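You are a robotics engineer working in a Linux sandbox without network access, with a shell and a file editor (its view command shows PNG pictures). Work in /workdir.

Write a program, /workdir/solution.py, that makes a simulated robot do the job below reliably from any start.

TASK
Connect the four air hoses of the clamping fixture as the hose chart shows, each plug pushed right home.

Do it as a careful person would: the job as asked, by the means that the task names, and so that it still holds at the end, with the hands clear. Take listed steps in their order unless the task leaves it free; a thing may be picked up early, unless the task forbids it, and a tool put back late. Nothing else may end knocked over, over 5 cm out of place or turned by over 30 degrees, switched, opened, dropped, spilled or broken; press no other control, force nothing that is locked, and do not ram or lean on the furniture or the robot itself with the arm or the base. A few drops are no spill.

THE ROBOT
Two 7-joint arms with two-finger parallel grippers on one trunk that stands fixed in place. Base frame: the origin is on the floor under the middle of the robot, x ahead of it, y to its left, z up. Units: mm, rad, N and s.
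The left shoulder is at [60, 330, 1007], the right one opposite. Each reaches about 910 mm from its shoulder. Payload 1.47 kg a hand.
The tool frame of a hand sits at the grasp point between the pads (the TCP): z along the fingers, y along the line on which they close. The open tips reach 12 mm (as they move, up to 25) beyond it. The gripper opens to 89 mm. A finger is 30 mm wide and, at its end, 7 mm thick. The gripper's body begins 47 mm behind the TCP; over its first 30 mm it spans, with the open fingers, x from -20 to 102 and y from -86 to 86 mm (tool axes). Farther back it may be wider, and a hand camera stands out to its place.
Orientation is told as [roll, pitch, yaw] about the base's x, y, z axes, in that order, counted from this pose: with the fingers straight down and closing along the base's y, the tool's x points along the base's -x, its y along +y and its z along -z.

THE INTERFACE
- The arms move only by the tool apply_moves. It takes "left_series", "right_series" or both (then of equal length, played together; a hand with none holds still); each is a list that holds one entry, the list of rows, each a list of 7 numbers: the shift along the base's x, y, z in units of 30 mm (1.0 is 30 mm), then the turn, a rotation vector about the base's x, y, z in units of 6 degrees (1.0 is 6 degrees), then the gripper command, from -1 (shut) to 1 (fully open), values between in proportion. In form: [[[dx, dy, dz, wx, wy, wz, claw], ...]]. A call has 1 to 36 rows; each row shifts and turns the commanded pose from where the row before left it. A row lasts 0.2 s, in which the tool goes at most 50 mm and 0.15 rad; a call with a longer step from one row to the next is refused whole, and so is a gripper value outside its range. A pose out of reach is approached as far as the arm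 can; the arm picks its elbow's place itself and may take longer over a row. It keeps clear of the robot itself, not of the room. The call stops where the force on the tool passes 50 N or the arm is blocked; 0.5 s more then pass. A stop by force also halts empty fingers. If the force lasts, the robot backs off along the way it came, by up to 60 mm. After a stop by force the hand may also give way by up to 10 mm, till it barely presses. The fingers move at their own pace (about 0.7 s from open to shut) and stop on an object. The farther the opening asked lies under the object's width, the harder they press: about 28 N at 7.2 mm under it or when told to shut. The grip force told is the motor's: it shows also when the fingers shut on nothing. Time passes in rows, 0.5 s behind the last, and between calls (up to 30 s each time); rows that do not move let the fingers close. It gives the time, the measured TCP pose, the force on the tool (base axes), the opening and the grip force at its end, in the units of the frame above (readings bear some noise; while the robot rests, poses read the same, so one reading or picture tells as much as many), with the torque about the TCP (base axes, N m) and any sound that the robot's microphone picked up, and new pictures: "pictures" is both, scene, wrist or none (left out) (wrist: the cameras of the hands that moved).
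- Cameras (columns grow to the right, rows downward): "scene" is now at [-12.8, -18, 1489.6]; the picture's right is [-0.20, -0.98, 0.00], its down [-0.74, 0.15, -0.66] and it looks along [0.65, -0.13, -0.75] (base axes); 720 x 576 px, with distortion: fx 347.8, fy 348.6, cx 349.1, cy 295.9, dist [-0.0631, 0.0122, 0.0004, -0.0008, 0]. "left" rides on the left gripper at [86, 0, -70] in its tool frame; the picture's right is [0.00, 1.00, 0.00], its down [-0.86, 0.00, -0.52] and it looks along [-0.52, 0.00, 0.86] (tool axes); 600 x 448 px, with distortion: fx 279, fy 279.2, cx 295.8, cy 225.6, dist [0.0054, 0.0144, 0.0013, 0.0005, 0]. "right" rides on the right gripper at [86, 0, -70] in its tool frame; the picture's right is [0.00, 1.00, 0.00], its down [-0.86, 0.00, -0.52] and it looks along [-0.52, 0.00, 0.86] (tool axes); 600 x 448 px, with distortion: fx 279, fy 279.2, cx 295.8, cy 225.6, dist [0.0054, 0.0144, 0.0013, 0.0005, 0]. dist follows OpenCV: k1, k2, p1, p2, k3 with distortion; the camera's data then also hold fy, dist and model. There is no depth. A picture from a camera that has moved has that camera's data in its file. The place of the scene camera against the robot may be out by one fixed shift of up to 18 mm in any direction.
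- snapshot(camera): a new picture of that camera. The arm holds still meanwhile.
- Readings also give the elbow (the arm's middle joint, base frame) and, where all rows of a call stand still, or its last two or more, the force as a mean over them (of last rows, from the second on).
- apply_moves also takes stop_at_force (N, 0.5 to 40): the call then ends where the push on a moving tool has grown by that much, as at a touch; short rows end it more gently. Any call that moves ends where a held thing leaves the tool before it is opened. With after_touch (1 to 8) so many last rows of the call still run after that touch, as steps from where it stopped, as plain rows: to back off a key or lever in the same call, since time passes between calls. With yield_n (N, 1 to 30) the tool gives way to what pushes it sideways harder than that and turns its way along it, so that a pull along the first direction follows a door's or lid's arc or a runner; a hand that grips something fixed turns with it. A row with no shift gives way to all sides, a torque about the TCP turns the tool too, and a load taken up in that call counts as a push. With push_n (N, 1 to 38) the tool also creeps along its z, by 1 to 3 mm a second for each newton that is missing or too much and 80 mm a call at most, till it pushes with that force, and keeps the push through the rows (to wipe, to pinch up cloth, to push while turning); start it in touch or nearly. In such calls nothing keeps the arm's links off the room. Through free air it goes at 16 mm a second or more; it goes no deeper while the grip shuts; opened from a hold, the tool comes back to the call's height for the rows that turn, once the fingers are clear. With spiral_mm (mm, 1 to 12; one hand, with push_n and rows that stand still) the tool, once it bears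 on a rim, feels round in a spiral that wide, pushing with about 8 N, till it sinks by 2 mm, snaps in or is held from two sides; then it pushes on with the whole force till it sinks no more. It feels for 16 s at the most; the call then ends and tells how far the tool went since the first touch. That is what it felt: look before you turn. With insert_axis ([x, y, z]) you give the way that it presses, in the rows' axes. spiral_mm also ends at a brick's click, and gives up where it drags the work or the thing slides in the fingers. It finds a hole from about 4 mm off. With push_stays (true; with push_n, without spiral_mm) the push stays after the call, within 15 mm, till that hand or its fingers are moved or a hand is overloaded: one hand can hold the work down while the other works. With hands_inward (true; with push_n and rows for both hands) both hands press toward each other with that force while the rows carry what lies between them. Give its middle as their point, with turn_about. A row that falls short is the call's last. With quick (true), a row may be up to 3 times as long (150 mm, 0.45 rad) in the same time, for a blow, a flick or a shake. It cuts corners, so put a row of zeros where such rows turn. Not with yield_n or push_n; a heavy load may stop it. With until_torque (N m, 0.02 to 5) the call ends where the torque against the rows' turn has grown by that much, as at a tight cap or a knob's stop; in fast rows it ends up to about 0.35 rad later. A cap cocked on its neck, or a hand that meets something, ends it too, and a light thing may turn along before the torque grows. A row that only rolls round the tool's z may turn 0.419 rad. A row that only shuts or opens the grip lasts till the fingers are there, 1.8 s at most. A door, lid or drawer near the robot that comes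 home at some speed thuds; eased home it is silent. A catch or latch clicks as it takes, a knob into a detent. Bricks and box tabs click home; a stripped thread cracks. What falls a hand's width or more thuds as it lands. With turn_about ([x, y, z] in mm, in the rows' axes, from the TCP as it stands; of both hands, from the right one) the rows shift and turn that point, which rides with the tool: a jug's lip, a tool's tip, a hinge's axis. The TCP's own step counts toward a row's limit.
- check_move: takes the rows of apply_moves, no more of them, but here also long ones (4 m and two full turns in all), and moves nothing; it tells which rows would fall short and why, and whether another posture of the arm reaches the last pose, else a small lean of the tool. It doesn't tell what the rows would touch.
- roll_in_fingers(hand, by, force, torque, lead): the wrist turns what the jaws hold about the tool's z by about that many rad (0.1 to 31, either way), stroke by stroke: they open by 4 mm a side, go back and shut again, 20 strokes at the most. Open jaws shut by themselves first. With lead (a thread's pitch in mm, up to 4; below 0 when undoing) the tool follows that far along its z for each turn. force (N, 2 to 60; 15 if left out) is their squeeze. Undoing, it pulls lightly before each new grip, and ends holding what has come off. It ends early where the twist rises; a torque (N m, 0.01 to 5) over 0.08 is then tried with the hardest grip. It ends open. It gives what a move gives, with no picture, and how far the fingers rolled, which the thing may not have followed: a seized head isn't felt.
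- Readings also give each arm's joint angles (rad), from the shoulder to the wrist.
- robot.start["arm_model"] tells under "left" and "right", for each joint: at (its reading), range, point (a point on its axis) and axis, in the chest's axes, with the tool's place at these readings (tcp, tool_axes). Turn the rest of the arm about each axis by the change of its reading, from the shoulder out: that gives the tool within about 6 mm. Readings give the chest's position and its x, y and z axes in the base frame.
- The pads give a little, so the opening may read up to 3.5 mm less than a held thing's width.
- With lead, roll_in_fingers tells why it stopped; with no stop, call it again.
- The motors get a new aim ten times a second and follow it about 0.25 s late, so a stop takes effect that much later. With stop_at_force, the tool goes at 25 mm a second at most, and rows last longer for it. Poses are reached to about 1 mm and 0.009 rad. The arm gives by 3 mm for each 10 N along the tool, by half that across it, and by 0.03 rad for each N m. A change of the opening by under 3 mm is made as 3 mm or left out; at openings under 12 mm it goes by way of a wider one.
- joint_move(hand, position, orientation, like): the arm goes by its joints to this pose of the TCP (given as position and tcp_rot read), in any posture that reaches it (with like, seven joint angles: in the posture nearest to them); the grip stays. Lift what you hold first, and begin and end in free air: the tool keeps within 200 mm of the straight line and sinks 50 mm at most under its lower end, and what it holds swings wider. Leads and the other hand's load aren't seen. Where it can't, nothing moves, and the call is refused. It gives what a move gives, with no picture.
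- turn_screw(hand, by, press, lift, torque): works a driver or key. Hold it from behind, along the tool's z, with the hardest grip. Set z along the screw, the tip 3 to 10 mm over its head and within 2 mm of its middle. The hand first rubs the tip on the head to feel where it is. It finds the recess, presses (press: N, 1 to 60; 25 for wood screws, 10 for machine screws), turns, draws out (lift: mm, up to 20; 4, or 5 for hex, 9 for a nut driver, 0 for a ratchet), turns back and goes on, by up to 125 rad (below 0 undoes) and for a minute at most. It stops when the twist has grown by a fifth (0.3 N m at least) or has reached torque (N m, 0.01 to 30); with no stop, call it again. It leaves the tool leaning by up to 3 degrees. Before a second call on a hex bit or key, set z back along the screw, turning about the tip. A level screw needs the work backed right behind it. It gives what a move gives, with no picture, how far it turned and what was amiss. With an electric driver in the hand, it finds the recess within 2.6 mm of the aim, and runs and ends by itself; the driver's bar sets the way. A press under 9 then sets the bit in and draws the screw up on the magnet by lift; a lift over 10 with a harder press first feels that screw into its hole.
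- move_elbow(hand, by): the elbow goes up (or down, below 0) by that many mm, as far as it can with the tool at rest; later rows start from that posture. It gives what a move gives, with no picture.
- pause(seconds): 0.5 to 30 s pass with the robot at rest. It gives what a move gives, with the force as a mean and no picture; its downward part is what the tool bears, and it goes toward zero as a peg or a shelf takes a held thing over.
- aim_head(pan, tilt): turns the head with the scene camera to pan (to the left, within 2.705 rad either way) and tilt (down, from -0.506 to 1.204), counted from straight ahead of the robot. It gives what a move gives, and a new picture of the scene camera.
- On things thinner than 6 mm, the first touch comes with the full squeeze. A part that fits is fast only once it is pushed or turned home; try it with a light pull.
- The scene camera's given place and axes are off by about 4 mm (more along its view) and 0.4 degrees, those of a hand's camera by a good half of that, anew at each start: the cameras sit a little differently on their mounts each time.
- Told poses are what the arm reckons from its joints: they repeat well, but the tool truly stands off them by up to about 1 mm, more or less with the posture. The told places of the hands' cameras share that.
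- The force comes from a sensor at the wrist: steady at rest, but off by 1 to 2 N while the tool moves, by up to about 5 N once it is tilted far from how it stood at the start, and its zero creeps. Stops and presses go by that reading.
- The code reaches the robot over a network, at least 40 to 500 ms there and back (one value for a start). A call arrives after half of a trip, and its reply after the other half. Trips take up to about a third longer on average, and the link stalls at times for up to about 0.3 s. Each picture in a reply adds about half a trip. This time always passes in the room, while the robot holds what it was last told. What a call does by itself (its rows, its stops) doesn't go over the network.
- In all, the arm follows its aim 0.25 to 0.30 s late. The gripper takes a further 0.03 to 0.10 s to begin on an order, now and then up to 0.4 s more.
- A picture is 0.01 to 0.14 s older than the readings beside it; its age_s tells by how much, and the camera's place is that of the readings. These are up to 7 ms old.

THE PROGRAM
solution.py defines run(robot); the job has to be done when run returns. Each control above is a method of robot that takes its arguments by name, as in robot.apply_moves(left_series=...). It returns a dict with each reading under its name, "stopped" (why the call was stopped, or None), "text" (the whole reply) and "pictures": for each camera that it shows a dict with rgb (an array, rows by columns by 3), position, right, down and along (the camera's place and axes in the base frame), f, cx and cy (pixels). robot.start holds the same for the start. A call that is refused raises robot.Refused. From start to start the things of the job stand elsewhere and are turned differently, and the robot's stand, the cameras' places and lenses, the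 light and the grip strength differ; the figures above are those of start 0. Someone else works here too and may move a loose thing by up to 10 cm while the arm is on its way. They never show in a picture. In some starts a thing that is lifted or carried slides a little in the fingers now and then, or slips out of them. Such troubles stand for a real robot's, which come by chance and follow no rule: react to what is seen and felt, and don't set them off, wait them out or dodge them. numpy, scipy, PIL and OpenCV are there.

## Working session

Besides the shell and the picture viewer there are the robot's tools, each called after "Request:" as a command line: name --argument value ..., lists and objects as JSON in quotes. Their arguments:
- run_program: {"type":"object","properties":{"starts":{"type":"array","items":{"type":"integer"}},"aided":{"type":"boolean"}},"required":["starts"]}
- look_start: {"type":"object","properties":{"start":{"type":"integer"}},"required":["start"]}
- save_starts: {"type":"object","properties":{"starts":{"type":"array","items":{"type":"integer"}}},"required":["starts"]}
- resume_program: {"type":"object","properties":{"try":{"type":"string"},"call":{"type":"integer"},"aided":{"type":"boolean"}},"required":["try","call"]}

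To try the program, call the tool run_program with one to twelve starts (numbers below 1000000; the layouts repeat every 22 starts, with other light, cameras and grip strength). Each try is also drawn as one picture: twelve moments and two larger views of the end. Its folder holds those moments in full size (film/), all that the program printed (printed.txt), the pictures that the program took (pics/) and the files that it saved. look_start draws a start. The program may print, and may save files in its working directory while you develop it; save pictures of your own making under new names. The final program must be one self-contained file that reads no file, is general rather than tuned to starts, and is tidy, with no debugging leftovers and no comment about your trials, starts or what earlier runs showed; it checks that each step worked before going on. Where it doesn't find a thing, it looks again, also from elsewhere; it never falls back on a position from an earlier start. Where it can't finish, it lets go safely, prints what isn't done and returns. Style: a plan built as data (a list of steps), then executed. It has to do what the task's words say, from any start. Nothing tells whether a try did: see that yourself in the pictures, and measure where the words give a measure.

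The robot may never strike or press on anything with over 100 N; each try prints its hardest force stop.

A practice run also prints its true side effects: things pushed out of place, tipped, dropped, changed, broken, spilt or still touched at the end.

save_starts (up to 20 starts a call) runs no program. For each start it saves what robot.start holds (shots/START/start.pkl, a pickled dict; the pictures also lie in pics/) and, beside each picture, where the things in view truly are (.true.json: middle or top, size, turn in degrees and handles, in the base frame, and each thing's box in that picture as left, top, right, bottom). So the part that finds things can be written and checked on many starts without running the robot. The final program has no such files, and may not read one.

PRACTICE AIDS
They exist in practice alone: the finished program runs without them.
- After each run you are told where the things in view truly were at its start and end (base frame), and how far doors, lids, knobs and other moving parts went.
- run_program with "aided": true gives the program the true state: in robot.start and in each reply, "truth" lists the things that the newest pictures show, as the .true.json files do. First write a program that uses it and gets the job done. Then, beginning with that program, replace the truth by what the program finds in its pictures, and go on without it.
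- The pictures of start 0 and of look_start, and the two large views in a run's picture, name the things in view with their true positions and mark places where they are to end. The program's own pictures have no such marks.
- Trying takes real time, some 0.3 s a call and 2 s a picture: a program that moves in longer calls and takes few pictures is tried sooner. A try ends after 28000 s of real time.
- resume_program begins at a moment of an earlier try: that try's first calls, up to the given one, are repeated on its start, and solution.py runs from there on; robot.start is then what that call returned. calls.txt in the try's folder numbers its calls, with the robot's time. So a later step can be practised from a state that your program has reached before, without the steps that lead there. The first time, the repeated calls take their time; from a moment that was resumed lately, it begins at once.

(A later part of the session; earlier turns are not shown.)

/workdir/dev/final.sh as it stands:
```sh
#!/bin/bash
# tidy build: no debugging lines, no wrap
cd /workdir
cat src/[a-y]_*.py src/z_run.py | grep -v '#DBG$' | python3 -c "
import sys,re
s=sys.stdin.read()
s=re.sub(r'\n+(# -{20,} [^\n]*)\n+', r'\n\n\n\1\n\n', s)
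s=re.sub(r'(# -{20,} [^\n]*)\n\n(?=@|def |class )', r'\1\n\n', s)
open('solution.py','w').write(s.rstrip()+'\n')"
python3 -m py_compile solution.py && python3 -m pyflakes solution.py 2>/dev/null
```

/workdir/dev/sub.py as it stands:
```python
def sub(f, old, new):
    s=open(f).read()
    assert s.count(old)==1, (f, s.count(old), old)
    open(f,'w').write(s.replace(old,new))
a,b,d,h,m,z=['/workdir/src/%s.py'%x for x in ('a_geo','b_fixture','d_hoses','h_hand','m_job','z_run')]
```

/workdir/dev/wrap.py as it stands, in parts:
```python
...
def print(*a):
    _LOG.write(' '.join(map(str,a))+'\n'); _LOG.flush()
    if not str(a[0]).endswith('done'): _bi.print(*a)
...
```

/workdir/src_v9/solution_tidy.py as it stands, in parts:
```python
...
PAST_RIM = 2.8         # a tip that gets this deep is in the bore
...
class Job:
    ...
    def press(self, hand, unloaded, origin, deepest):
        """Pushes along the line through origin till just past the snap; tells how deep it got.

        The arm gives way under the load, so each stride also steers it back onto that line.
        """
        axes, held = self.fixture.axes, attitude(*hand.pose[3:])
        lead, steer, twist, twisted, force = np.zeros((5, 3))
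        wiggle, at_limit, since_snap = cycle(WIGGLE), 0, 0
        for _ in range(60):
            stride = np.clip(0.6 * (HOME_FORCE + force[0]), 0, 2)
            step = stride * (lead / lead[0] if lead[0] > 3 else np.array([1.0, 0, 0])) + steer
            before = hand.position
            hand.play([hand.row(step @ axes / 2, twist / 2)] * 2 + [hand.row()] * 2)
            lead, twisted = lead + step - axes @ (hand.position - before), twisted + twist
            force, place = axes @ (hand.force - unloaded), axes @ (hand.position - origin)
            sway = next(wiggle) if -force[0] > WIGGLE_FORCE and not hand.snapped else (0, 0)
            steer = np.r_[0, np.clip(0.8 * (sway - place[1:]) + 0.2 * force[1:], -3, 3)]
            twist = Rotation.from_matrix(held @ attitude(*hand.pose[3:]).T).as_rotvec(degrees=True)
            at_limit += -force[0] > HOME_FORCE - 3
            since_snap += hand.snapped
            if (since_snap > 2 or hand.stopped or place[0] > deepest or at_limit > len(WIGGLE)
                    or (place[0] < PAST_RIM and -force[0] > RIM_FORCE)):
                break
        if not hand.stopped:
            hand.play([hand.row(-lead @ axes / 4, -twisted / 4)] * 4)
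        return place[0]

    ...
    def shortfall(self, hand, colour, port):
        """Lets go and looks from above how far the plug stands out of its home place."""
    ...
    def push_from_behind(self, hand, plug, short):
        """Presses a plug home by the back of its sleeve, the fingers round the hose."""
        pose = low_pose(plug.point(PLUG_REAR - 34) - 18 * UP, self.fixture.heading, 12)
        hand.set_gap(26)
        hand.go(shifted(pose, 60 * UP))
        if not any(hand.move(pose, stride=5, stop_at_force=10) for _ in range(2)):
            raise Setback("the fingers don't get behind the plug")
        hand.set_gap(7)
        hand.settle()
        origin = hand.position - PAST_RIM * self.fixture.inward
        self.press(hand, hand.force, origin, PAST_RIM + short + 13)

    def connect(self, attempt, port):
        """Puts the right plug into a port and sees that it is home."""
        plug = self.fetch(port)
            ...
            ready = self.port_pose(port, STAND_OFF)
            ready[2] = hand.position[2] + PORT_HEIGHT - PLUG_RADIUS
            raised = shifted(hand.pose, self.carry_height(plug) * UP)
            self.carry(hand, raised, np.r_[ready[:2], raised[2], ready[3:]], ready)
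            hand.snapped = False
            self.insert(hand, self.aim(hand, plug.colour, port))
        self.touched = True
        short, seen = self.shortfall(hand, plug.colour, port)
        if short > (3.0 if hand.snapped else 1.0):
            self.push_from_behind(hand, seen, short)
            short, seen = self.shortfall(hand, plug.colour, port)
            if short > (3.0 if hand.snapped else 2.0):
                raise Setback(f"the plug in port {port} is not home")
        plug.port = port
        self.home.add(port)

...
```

```bash
cd /workdir; cut -c1-200 runs/044_start165/dbg.txt
```

```text
  [2] cam left [-6.5 -2.7  3.4] 1.00
  [3] cam right [-3.  -0.5 -1.5] 1.00
  [3] survey b 1:95-B:97 c50 | b 3:95-C:98 c55 | y 2:88-A:87 c40 | y 4:91-D:88 c42
  [3] blue hose plug [675.0, 95.0, 787.0] 90 {'yaw': -91.0, 'foot_top_z': [776.0, 798.0]}
  [3] blue hose plug [675.0, -4.0, 787.0] 90 {'yaw': -89.0, 'foot_top_z': [776.0, 798.0]}
  [3] yellow hose plug [675.0, 192.0, 787.0] 89 {'yaw': -92.0, 'foot_top_z': [776.0, 799.0]}
  [3] yellow hose plug [673.0, -48.0, 787.0] 91 {'yaw': -92.0, 'foot_top_z': [777.0, 797.0]}
  [3] blue hose plug [675.0, -92.0, 787.0] 90 {'yaw': -89.0, 'foot_top_z': [777.0, 797.0]}
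  [3] blue hose plug [675.0, -235.0, 787.0] 91 {'yaw': -92.0, 'foot_top_z': [777.0, 797.0]}
  [3] yellow hose plug [675.0, -136.0, 787.0] 91 {'yaw': -85.0, 'foot_top_z': [778.0, 796.0]}
  [3] yellow hose plug [674.0, -332.0, 788.0] 88 {'yaw': -82.0, 'foot_top_z': [777.0, 798.0]}
  [9] mouth 2 -0.77 0.20 0.84
  [9] short 0.90 0.13 0.88 ([673.0, -48.0, 787.0], 91)
  [15]      press [ 4.8  0.1 -0.2] [-0.1  0.   0. ] [ 0.  -0.1  0.2] ([673.0, -48.0, 787.0], 91)  
  [16]      press [6.8 0.1 0.4] [ 0.1 -0.2  0.1] [ 0.  -0.2 -0.2] ([673.0, -48.0, 787.0], 91)  
  [17]      press [9.1 0.1 0.3] [-0.6 -0.4  0.2] [-0.3 -0.3 -0.4] ([673.0, -48.0, 787.0], 91)  
  [18]      press [9.5 0.  0.1] [-4.  -0.3  0.9] [ 1.3 -0.4 -0.4] ([673.0, -48.0, 787.0], 91)  
  [19]      press [ 9.4  0.4 -0.9] [-6.8 -0.5  1.1] [ 3.4 -0.8  0.7] ([674.0, -48.0, 786.0], 92)  
  [20]      press [ 9.6  0.3 -0.9] [-10.3  -0.    1.2] [ 5.2 -1.6  2. ] ([674.0, -48.0, 786.0], 92)  
  [21]      press [ 9.7  0.2 -0.8] [-13.4  -0.1   0. ] [ 7.1 -2.4  3.7] ([674.0, -48.0, 786.0], 92)  
  [22]      press [ 9.9 -0.4  0. ] [-16.3  -0.1  -1.2] [ 8.9 -2.6  4.5] ([674.0, -48.0, 787.0], 91)  
  [23]      press [10.9 -0.3 -0.3] [-19.   -0.    0.2] [ 9.9 -3.   5.6] ([675.0, -48.0, 787.0], 91)  
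  [24]      press [10.9 -0.1 -0.1] [-21.6  -0.3  -0.6] [11.9 -3.6  6.8] ([675.0, -48.0, 787.0], 91)  
  [25]      press [10.9  0.4  0.3] [-25.2   0.   -0.4] [13.9 -4.6  7.5] ([675.0, -48.0, 787.0], 90)  
  [26]      press [10.9  0.5  0.3] [-29.4  -0.1   0.2] [15.9 -5.7  8.3] ([675.0, -48.0, 787.0], 90)  
  [27]      press [11.1  0.4  0.5] [-31.3   1.1  -1.9] [17.7 -6.7 10.5] ([675.0, -48.0, 787.0], 90)  
  [28]      press [11.1  0.5  0.4] [-35.2  -0.   -1.9] [19.7 -6.5 11.8] ([675.0, -48.0, 787.0], 90)  
  [29]      press [11.   0.4  0.3] [-40.8  -2.2  -0.1] [21.8 -6.3 11.6] ([675.0, -48.0, 787.0], 90)  
  [30]      press [11.   0.4  0.2] [-42.3  -1.9   1.6] [21.8 -7.   9.9] ([675.0, -48.0, 787.0], 90)  
  [31]      press [11.   0.5  0.2] [-44.6  -0.5   3.6] [21.8 -9.   9.2] ([675.0, -48.0, 787.0], 90)  
  [32]      press [11.   0.3  0.2] [-41.4   2.1   0.2] [ 21.8 -10.5  10.6] ([675.0, -48.0, 787.0], 90)  
  [33]      press [11.   0.3  0.2] [-41.6   2.2   0. ] [ 21.8 -10.3  10.5] ([675.0, -48.0, 787.0], 90)  
  [34]      press [11.1  0.6  0.3] [-41.3   1.4   0.2] [ 21.7 -10.4  11.8] ([675.0, -48.0, 787.0], 90)  
  [35]      press [11.1  0.5  0.3] [-41.5   0.9   0.1] [21.7 -9.3 12.4] ([675.0, -48.0, 787.0], 90)  
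  [36]      press [11.   0.4  0.1] [-42.2  -0.8   0.2] [21.8 -8.3 11.6] ([675.0, -48.0, 787.0], 90)  
  [41] mouth 2 -0.86 0.18 0.85
  [41] short -0.25 0.06 0.85 ([675.0, -48.0, 787.0], 90)
  [47] mouth 3 -0.57 0.23 0.87
  [47] short -0.14 0.01 0.96 ([675.0, -92.0, 787.0], 90)
  [53]      press [ 5.3 -0.1 -0.1] [ 0.1 -0.2 -0. ] [-0.5  0.1  0.1] ([675.0, -92.0, 787.0], 90)  
  [54]      press [7.3 0.1 0.3] [-0.3 -0.2  0. ] [-0.5 -0.1 -0.2] ([675.0, -92.0, 787.0], 90)  
  [55]      press [ 8.5  0.2 -0.4] [-0.2 -0.2  0.1] [ 0.3 -0.3  0.2] ([675.0, -92.0, 787.0], 90)  
  [56]      press [ 9.8  0.1 -0.6] [-2.8 -0.7  0.1] [ 1.  -0.4  0.8] ([675.0, -92.0, 787.0], 90)  
  [57]      press [ 9.9  0.  -0.7] [-6.8 -0.2  0.7] [ 2.9 -0.5  1.4] ([675.0, -92.0, 787.0], 90)  
  [58]      press [10.   0.1 -0.8] [-11.3  -1.    1.4] [ 4.8 -0.6  2.2] ([675.0, -92.0, 787.0], 90)  
  [59]      press [10.2  0.1 -0.6] [-14.   -1.    0.3] [ 6.6 -1.2  3.8] ([675.0, -92.0, 787.0], 90)  
  [60]      press [10.2  0.  -0.6] [-16.5  -0.6  -1.5] [ 8.6 -1.7  5.6] ([675.0, -92.0, 787.0], 90)  
  [61]      press [10.2  0.1 -0.6] [-20.7  -1.1  -1.1] [10.6 -2.4  7. ] ([675.0, -92.0, 787.0], 90)  
  [62]      press [10.5  0.1 -0.3] [-23.   -0.1  -2.5] [12.3 -3.1  8.3] ([675.0, -92.0, 787.0], 90)  
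  [63]      press [10.3  0.  -0.5] [-27.6  -1.   -2.5] [14.5 -3.6  9.6] ([675.0, -92.0, 787.0], 90)  
  [64]      press [10.5  0.  -0.4] [-28.7   0.2  -5.3] [16.3 -4.3 12.3] ([675.0, -92.0, 787.0], 90)  
  [65]      press [10.6  0.  -0.3] [-33.2  -1.3  -4.7] [18.2 -3.6 13.8] ([675.0, -92.0, 787.0], 90)  
  [66]      press [10.5  0.2 -0.4] [-38.6  -1.9  -3.2] [20.3 -3.2 13.9] ([675.0, -92.0, 787.0], 90)  
  [67]      press [10.4  0.  -0.6] [-42.7  -3.2  -0.6] [21.2 -3.7 12.8] ([675.0, -92.0, 787.0], 90)  
  [68]      press [10.4  0.1 -0.5] [-41.7  -0.8  -1.1] [21.2 -5.6 12.2] ([675.0, -92.0, 787.0], 90)  
  [69]      press [10.5  0.  -0.5] [-40.2   0.4  -3. ] [21.1 -7.  13.2] ([675.0, -92.0, 787.0], 90)  
  [70]      press [10.5  0.  -0.5] [-40.3   0.3  -3. ] [21.1 -6.9 13. ] ([675.0, -92.0, 787.0], 90)  
  [71]      press [10.5  0.  -0.4] [-38.9   0.8  -4.4] [21.1 -6.8 14.3] ([675.0, -92.0, 787.0], 90)  
  [72]      press [10.5  0.1 -0.5] [-41.8  -0.6  -3.2] [21.8 -5.8 15.1] ([675.0, -92.0, 787.0], 90)  
  [73]      press [10.5  0.1 -0.5] [-42.3  -1.7  -3. ] [21.8 -4.8 14.1] ([675.0, -92.0, 787.0], 90)  
  [78] mouth 3 -0.74 -0.03 0.87
  [78] short -0.16 0.00 0.96 ([675.0, -92.0, 787.0], 90)
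  [84] mouth D -0.41 0.30 0.81
  [84] short -0.29 -0.17 0.87 ([674.0, -332.0, 788.0], 88)
  [90]      press [ 5.  -0.1  0.1] [-0.1 -0.  -0.1] [-0.2  0.1 -0.1] ([674.0, -332.0, 788.0], 88)  
  [91]      press [6.9 0.  0.2] [ 0.  -0.1 -0.2] [-0.1  0.1 -0.3] ([674.0, -332.0, 788.0], 88)  
  [92]      press [ 9.1 -0.1 -0.7] [ 0.3  0.3 -0.3] [-0.3  0.2  0.4] ([674.0, -332.0, 787.0], 88)  
  [93]      press [ 9.1 -0.2 -0.9] [-4.9 -0.  -0.3] [1.7 0.4 1.1] ([674.0, -332.0, 787.0], 89)  
  [94]      press [ 9.  -0.2 -1.2] [-7.8 -0.2 -0.2] [3.8 0.6 2.1] ([674.0, -332.0, 787.0], 89)  
  [95]      press [ 9.2 -0.2 -1.1] [-11.5  -0.3  -1.1] [5.6 1.  4. ] ([674.0, -332.0, 787.0], 89)  
  [96]      press [ 9.3  0.  -0.8] [-14.3  -1.2  -2.7] [7.5 1.2 5.7] ([674.0, -332.0, 787.0], 88)  
  [97]      press [ 9.5  0.  -0.7] [-18.3  -1.1  -2.7] [9.3 1.3 7.3] ([675.0, -332.0, 788.0], 88)  
  [98]      press [ 9.7 -0.2 -0.3] [-20.9  -1.   -4. ] [11.1  1.6  8.4] ([675.0, -332.0, 788.0], 88)  
  [99]      press [ 9.9 -0.1 -0.9] [-25.2  -0.6  -3. ] [12.9  1.7 10. ] ([675.0, -332.0, 787.0], 89)  
  [100]      press [10.  -0.3 -1. ] [-27.8  -0.7  -5.5] [14.8  2.2 11.8] ([675.0, -332.0, 787.0], 89)  
  [101]      press [10.  -0.3 -0.7] [-29.8  -1.5  -8.3] [16.8  2.6 14.4] ([675.0, -332.0, 787.0], 89)  
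  [102]      press [10.  -0.1 -0.8] [-32.6  -2.2  -8.2] [18.8  3.8 15.9] ([675.0, -332.0, 787.0], 89)  
  [103]      press [10.  -0.1 -1.1] [-34.3  -1.7  -6.1] [20.8  5.  16.1] ([675.0, -332.0, 787.0], 89)  
  [104]      press [10.3 -0.2 -1.9] [-35.5  -2.1  -4.7] [22.5  5.4 16.5] ([675.0, -332.0, 787.0], 90)  
  [105]      press [10.4 -0.2 -1.9] [-38.3  -0.   -2.7] [24.4  4.4 17.7] ([675.0, -332.0, 787.0], 90)  
  [106]      press [10.5 -0.3 -1.8] [-36.1   1.3  -6. ] [25.3  3.6 20.1] ([675.0, -332.0, 787.0], 90)  
  [107]      press [10.4 -0.2 -2. ] [-35.5   1.1  -7. ] [27.4  4.3 22.2] ([675.0, -332.0, 787.0], 90)  
  [108] STOPPED stopped in row 4 (right hand): the arm was blocked; the commanded pose is now the measured one
  [108]      press [ 9.9 -0.1 -2.1] [-35.6   1.9  -7.5] [29.9  4.9 25.7] ([675.0, -332.0, 787.0], 90)  stopped in row 4 (right hand): the arm was blocked; the commanded pose is now the measured one
  [112] mouth D -0.50 0.20 0.81
  [112] short -0.95 -0.04 0.87 ([675.0, -332.0, 787.0], 90)
  [114] cam left [-7.4 -2.1  3.6] 1.00
  [115] cam right [-2.7 -0.3 -2. ] 1.00
  [115] survey b C:98-3:95 c76 | b B:97-1:95 c72 | y 2:88-A:88 c62 | y D:89-4:91 c65
  [115] blue hose plug [675.0, 95.0, 787.0] 90 {'yaw': -91.0, 'foot_top_z': [776.0, 798.0]}
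  [115] blue hose plug [675.0, -4.0, 787.0] 90 {'yaw': -89.0, 'foot_top_z': [776.0, 798.0]}
  [115] yellow hose plug [675.0, 192.0, 787.0] 90 {'yaw': -89.0, 'foot_top_z': [775.0, 798.0]}
  [115] yellow hose plug [675.0, -48.0, 787.0] 90 {'yaw': -90.0, 'foot_top_z': [777.0, 797.0]}
  [115] blue hose plug [675.0, -92.0, 787.0] 90 {'yaw': -90.0, 'foot_top_z': [777.0, 797.0]}
  [115] blue hose plug [675.0, -235.0, 787.0] 91 {'yaw': -92.0, 'foot_top_z': [777.0, 797.0]}
  [115] yellow hose plug [675.0, -136.0, 787.0] 91 {'yaw': -85.0, 'foot_top_z': [778.0, 796.0]}
  [115] yellow hose plug [675.0, -332.0, 787.0] 90 {'yaw': -90.0, 'foot_top_z': [777.0, 797.0]}
take the hands clear: done
```

```bash
cd /workdir && python3 - <<'E'
import glob,re,numpy as np
rows=[]
for f in sorted(glob.glob('runs/03[0-9]_*/dbg.txt')):
    L=open(f).read().split('\n')
    for i,l in enumerate(L):
        m=re.search(r'\] short (\S+) (\S+) (\S+)',l)
        if m:
            pr=[x for x in L[max(0,i-45):i] if 'press [' in x]
            k=[x for x in L[max(0,i-8):i] if 'press [' in x]
            last=k[-1] if k else ''
            ns=sum('SNAP' in x for x in k)
            nums=re.findall(r'\[([^\[\]]*)\]',last)
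            pl=float(nums[1].split()[0]) if last else np.nan; fo=float(nums[2].split()[0]) if last else np.nan
            mo=re.search(r'mouth (\S+)',L[i-1]).group(1)
            rows.append((float(m.group(1)),float(m.group(3)),ns,pl,fo,f.split('/')[1],mo))
s=np.array([r[0] for r in rows]); print(len(s),np.percentile(s,[1,5,25,50,75,90,95,99]))
print(np.histogram(s,bins=np.arange(-2,2.1,.25)))
for r in sorted(rows,reverse=True)[:30]: print(r)
for n in range(4):
    t=np.array([r[0] for r in rows if r[2]==n and r[5]>='036']); 
    if len(t): print(n,len(t),t.mean(),t.max())
E
grep -n "press \[" runs/036_start9[013]/dbg.txt | grep -B2 SNAP | cut -c1-120 | head -60
```

```text
319 [-0.8828 -0.641  -0.27   -0.13    0.15    0.562   0.751   1.7416]
(array([  1,   0,   1,   0,   6,  19,  65, 108,  58,  21,  23,   6,   4,
         3,   0,   2]), array([-2.  , -1.75, -1.5 , -1.25, -1.  , -0.75, -0.5 , -0.25,  0.  ,
        0.25,  0.5 ,  0.75,  1.  ,  1.25,  1.5 ,  1.75,  2.  ]))
(2.99, 0.61, 1, 14.4, -20.7, '030_start47', '4')
(2.49, 0.63, 0, nan, nan, '032_start47', '4')
(1.82, 0.54, 0, 12.1, -44.5, '032_start47', '4')
(1.81, 0.52, 0, 12.1, -44.5, '032_start47', '4')
(1.43, 0.97, 1, 13.8, -15.1, '033_start82', 'C')
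(1.42, 0.98, 1, 13.4, -13.7, '033_start75', '3')
(1.28, 0.98, 1, 13.7, -15.3, '033_start87', '1')
(1.22, 0.68, 0, nan, nan, '032_start47', '2')
(1.13, 0.85, 1, 14.3, -15.0, '030_start57', '2')
(1.06, 0.86, 0, nan, nan, '031_start57', '2')
(1.02, 0.92, 1, 14.5, -31.1, '033_start87', '4')
(0.98, 0.98, 1, 13.7, -16.2, '033_start69', 'B')
(0.96, 0.99, 1, 13.7, -18.2, '030_start48', '3')
(0.88, 0.83, 3, 15.2, -23.5, '036_start123', '4')
(0.8, 0.87, 1, 20.0, -24.4, '036_start101', '2')
(0.76, 0.9, 3, 16.9, -33.0, '036_start103', '4')
(0.75, 0.93, 1, 13.2, -18.1, '033_start83', '2')
(0.74, 0.92, 3, 15.0, -20.0, '036_start93', '2')
(0.73, 0.98, 0, 12.2, -39.3, '031_start57', '3')
(0.7, 0.9, 1, 14.1, -15.0, '033_start83', '4')
(0.69, 0.98, 1, 14.6, -13.6, '030_start44', 'B')
(0.69, 0.98, 1, 13.9, -14.1, '033_start77', '3')
(0.67, 0.86, 1, 15.0, -19.4, '033_start74', '4')
(0.64, 0.98, 1, 14.3, -14.9, '033_start77', 'B')
(0.64, 0.93, 1, 14.6, -15.6, '033_start80', 'A')
(0.62, 0.98, 1, 15.3, -16.0, '033_start70', 'B')
(0.6, 0.94, 1, 13.9, -14.9, '030_start49', 'A')
(0.59, 0.94, 1, 15.1, -22.5, '030_start64', 'A')
(0.59, 0.94, 1, 14.2, -14.7, '033_start69', 'A')
(0.58, 0.98, 1, 14.6, -17.3, '033_start69', 'C')
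0 5 -0.048 0.13
1 6 -0.011666666666666664 0.8
2 2 0.0050000000000000044 0.34
3 99 -0.14262626262626263 0.88
runs/036_start90/dbg.txt:37:  [54]      press [10.3  0.1 -0.3] [-18.1   0.4  -1.1] [12.5  2.6  4.9]   
runs/036_start90/dbg.txt:38:  [55]      press [12.6 -0.2  0.7] [-17.9  -0.7  -1.7] [12.2  3.3  4.7]   
runs/036_start90/dbg.txt:39:  [56]      press [15.  -0.2  0.3] [-16.4  -0.8  -0.7] [11.8  3.8  4.9]  SNAP 
runs/036_start90/dbg.txt:40:  [57]      press [15.2 -0.2  0.3] [-19.4  -0.3  -0.5] [13.6  4.5  5.4]  SNAP 
runs/036_start90/dbg.txt:41:  [58]      press [15.7  0.  -0.6] [-21.2  -1.1  -1.2] [15.1  5.   6.7]  SNAP 
--
runs/036_start90/dbg.txt:63:  [92]      press [11.4 -0.1  0.2] [-21.7   0.5  -0.4] [11.4  1.5  5.9]   
runs/036_start90/dbg.txt:64:  [93]      press [11.9  0.1  1.1] [-22.8  -0.1  -0.4] [12.9  1.7  5.8]   
runs/036_start90/dbg.txt:65:  [94]      press [16.6  0.2  1.5] [-18.2  -0.3  -2.6] [10.2  1.8  5.4]  SNAP 
runs/036_start90/dbg.txt:66:  [95]      press [16.9 -0.2  1.4] [-22.6   0.1   0.1] [11.9  2.3  4.8]  SNAP 
runs/036_start90/dbg.txt:67:  [96]      press [17.7  0.2  0.5] [-25.7   0.    1. ] [13.1  2.5  5.4]  SNAP 
--
runs/036_start90/dbg.txt:86:  [127]      press [10.8 -0.4 -0.8] [-17.9   0.2  -1.9] [9.1 2.  4.4]   
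runs/036_start90/dbg.txt:87:  [128]      press [11.5  0.2  0.1] [-20.5   0.2  -1.7] [10.4  2.2  4.7]   
runs/036_start90/dbg.txt:88:  [129]      press [14.6  0.2  1.2] [-17.1  -1.1  -1.9] [9.3 2.5 4.1]  SNAP 
runs/036_start90/dbg.txt:89:  [130]      press [15.8 -0.1  0.8] [-19.9  -0.9  -0.2] [10.1  3.   4.1]  SNAP 
runs/036_start90/dbg.txt:90:  [131]      press [16.3  0.1  0.4] [-22.2  -0.7  -0.2] [11.6  3.3  4.6]  SNAP 
--
runs/036_start90/dbg.txt:117:  [183]      press [10.1  0.  -0.2] [-16.8   0.4   1.6] [10.8  3.8  2.6]   
runs/036_start90/dbg.txt:118:  [184]      press [10.5 -0.3 -0.3] [-19.4   0.6   1.3] [12.4  4.9  3.6]   
runs/036_start90/dbg.txt:119:  [185]      press [14.4  0.5 -0.4] [-14.8  -1.8  -1.6] [10.4  5.2  4.8]  SNAP 
runs/036_start90/dbg.txt:120:  [186]      press [15.   0.2  0.1] [-16.1  -2.7  -2.4] [11.9  5.7  5.2]  SNAP 
runs/036_start90/dbg.txt:121:  [187]      press [15.   0.1  0.1] [-20.7  -1.4  -0.6] [13.9  6.1  5.5]  SNAP 
--
runs/036_start90/dbg.txt:145:  [220]      press [10.5 -0.1 -0.3] [-22.   -2.3  -1.6] [12.5  3.1  7. ]   
runs/036_start90/dbg.txt:146:  [221]      press [10.9 -0.1 -0.6] [-24.5  -1.9  -1.9] [14.1  3.2  8.3]   
runs/036_start90/dbg.txt:147:  [222]      press [15.3 -0.   1. ] [-20.7  -2.5  -2.9] [11.7  3.3  8. ]  SNAP 
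runs/036_start90/dbg.txt:148:  [223]      press [15.6 -0.2  1.1] [-22.8  -2.3  -3.3] [13.4  3.6  7.9]  SNAP 
runs/036_start90/dbg.txt:149:  [224]      press [16.2 -0.2  0.7] [-27.   -2.2  -0.6] [14.8  3.9  7.9]  SNAP 
--
runs/036_start90/dbg.txt:178:  [278]      press [11.3  0.7  0.3] [-25.9   2.7  -1. ] [15.4 -3.7  6.7]   
runs/036_start90/dbg.txt:179:  [279]      press [12.4  0.5  0.6] [-27.3   2.9  -0.8] [16.3 -4.   6.8]   
runs/036_start90/dbg.txt:180:  [280]      press [16.6  0.1  1.5] [-22.2   3.2  -3.7] [14.1 -3.9  7.8]  SNAP 
runs/036_start90/dbg.txt:181:  [281]      press [16.9  0.5  1.3] [-26.2   3.3  -1.1] [15.8 -4.3  7.1]  SNAP 
runs/036_start90/dbg.txt:182:  [282]      press [17.5  0.5  0.9] [-29.    2.3  -0.6] [17.2 -4.6  7.2]  SNAP 
--
runs/036_start90/dbg.txt:198:  [311]      press [11.3  0.4 -0.8] [-15.6   1.5  -0.2] [ 8.3 -1.9  2.7]   
runs/036_start90/dbg.txt:199:  [312]      press [11.7  0.2 -0.6] [-18.9   0.9  -0.1] [ 9.9 -2.2  3.7]   
runs/036_start90/dbg.txt:200:  [313]      press [15.3 -0.6  0.6] [-13.5   1.7  -2.3] [ 8.3 -1.7  3.7]  SNAP 
runs/036_start90/dbg.txt:201:  [314]      press [15.7 -0.5  0.2] [-18.5   1.5  -0.5] [ 9.9 -1.4  4.1]  SNAP 
runs/036_start90/dbg.txt:202:  [315]      press [16.2 -0.1  0.1] [-20.3   1.3  -0.8] [11.4 -1.3  4.8]  SNAP 
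--
runs/036_start90/dbg.txt:224:  [350]      press [12.7 -0.1  1.6] [-27.5  -0.4  -1.2] [14.4  1.7  7.2]   
runs/036_start90/dbg.txt:225:  [351]      press [14.   0.   1.6] [-28.9  -1.4  -0.7] [15.1  3.   7.5]   
runs/036_start90/dbg.txt:226:  [352]      press [18.7  0.3  0.9] [-24.1  -3.4  -2.2] [12.4  4.   6.9]  SNAP 
runs/036_start90/dbg.txt:227:  [353]      press [18.9  0.1  0.8] [-26.7  -3.3  -0.5] [14.2  3.9  7. ]  SNAP 
runs/036_start90/dbg.txt:228:  [354]      press [20.   0.1  0.2] [-30.   -2.6   0.2] [15.1  3.7  7.8]  SNAP 
--
runs/036_start91/dbg.txt:45:  [71]      press [11.3  0.3 -0.2] [-16.8   1.3  -0.5] [8.9 1.6 3.9]   
runs/036_start91/dbg.txt:46:  [72]      press [11.6  0.  -0.4] [-18.6   1.5  -0.7] [10.6  2.2  5.1]   
runs/036_start91/dbg.txt:47:  [73]      press [15.5  0.2  0.7] [-15.    0.6  -1.5] [8.7 2.7 5.1]  SNAP 
runs/036_start91/dbg.txt:48:  [74]      press [15.8  0.3  0.8] [-17.1  -0.1  -2.1] [10.4  3.1  5.3]  SNAP 
runs/036_start91/dbg.txt:49:  [75]      press [15.9  0.3  0.4] [-21.7   0.8  -0.5] [12.3  3.5  5.7]  SNAP 
--
runs/036_start91/dbg.txt:71:  [109]      press [10.3 -0.2 -0.3] [-21.4   0.1  -4.3] [14.2  4.9  8.4]   
runs/036_start91/dbg.txt:72:  [110]      press [11.   0.1 -0.6] [-25.2   0.7  -3.3] [15.5  5.5  9.3]   
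runs/036_start91/dbg.txt:73:  [111]      press [14.8 -0.   0.6] [-19.9  -1.7  -5.6] [13.7  6.4  9.1]  SNAP 
runs/036_start91/dbg.txt:74:  [112]      press [14.8 -0.   0.6] [-25.8   0.3  -3.2] [15.7  7.   8.8]  SNAP 
runs/036_start91/dbg.txt:75:  [113]      press [15.  -0.2  0.6] [-28.5  -0.2  -2.2] [17.5  8.2  8.8]  SNAP 
--
```

```bash
cd /workdir && python3 - <<'E'
exec(open('/workdir/dev/sub.py').read())
sub(m,'''if (since_snap > 2 or''','''if (since_snap > 4 or''')
sub(m,'''"""Pushes along the line through origin till just past the snap; tells how deep it got.''','''"""Pushes along the line through origin till well past the snap; tells how deep it got.''')
sub(m,'''        lead, steer, twist, twisted, force = np.zeros((5, 3))
''','''        lead, steer, twist, twisted, force = np.zeros((5, 3))
''')
sub(m,'''        if short > (3.0 if hand.snapped else 1.0):
            self.push_from_behind(hand, seen, short)
            short, seen = self.shortfall(hand, plug.colour, port)
''','''        if short > (0.7 if hand.snapped else 1.0):
            self.push_from_behind(hand, seen, short)
            short, seen = self.shortfall(hand, plug.colour, port)
''')
sub(m,'''        origin = hand.position - PAST_RIM * self.fixture.inward
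        self.press(hand, hand.force, origin, PAST_RIM + short + 13)
''','''        origin = hand.position - PAST_RIM * self.fixture.inward
        latched, hand.snapped = hand.snapped, False
        self.press(hand, hand.force, origin, PAST_RIM + short + 13)
        hand.snapped |= latched
''')
E
mkdir -p src_v10 && cp src/*.py src_v10/ && dev/final.sh; awk 'length>105' solution.py; grep -n "DBG\|say(\|note_" solution.py; cp solution.py src_v10/solution_tidy.py; md5sum solution.py; wc -l solution.py
diff src_v9/solution_tidy.py solution.py
```

```text
dd13cc7f1c7d6447d2154eb76b3023b9  solution.py
1348 solution.py
527a528
> REST_POSTURE = [0.0, -0.68, -0.35, 2.47, -0.12, 1.0, -0.3]  # the joints of a parked arm
567c568,569
<         turn = Rotation.from_euler("xyz", reading("tcp_rot")) * Rotation.from_euler("z", np.pi)
---
>         self.joints, self.rotation = reading("joint angles"), reading("tcp_rot")
>         turn = Rotation.from_euler("xyz", self.rotation) * Rotation.from_euler("z", np.pi)
569c571
<         wrist = self.side * np.degrees(reading("joint angles")[6])
---
>         wrist = self.side * np.degrees(self.joints[6])
631a634,640
>     def unfold(self):
>         """Brings a parked arm whose shoulder or wrist has flipped over back to its usual posture."""
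>         if np.abs(self.joints - REST_POSTURE).max() > np.pi / 2:
>             with suppress(self.robot.Refused):
>                 self.take(self.robot.joint_move(hand=self.name, position=self.position.tolist(),
>                                                 orientation=self.rotation.tolist(), like=REST_POSTURE))
> 
804c813
<         side = np.mean([pose[1] for pose in poses])
---
>         side, way = np.mean([pose[1] for pose in poses]), (shifted(poses[0], HOVER * UP), *poses)
807c816,821
<             if hand.reaches(shifted(poses[0], HOVER * UP), *poses):
---
>             wrist_flipped = hand.joints[5] < 0
>             if not wrist_flipped and hand.reaches(*way):
>                 return hand
>             self.park(hand)
>             hand.unfold()
>             if hand.reaches(*way):
964a979,981
>         widest = 110
>         if self.lies_free(plug):  # then it is its direction that no hand can follow
>             widest = np.clip(abs(wrap(plug.heading - fixture.heading)) - 50, 30, widest)
967c984
<                  - np.maximum(np.abs(wrap(headings - fixture.heading)) - 110, 0)
---
>                  - np.maximum(np.abs(wrap(headings - fixture.heading)) - widest, 0)
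1131c1148
<         """Pushes along the line through origin till just past the snap; tells how deep it got.
---
>         """Pushes along the line through origin till well past the snap; tells how deep it got.
1150c1167
<             if (since_snap > 2 or hand.stopped or place[0] > deepest or at_limit > len(WIGGLE)
---
>             if (since_snap > 4 or hand.stopped or place[0] > deepest or at_limit > len(WIGGLE)
1204a1222
>         latched, hand.snapped = hand.snapped, False
1205a1224
>         hand.snapped |= latched
1232c1251
<         if short > (3.0 if hand.snapped else 1.0):
---
>         if short > (0.7 if hand.snapped else 1.0):
```

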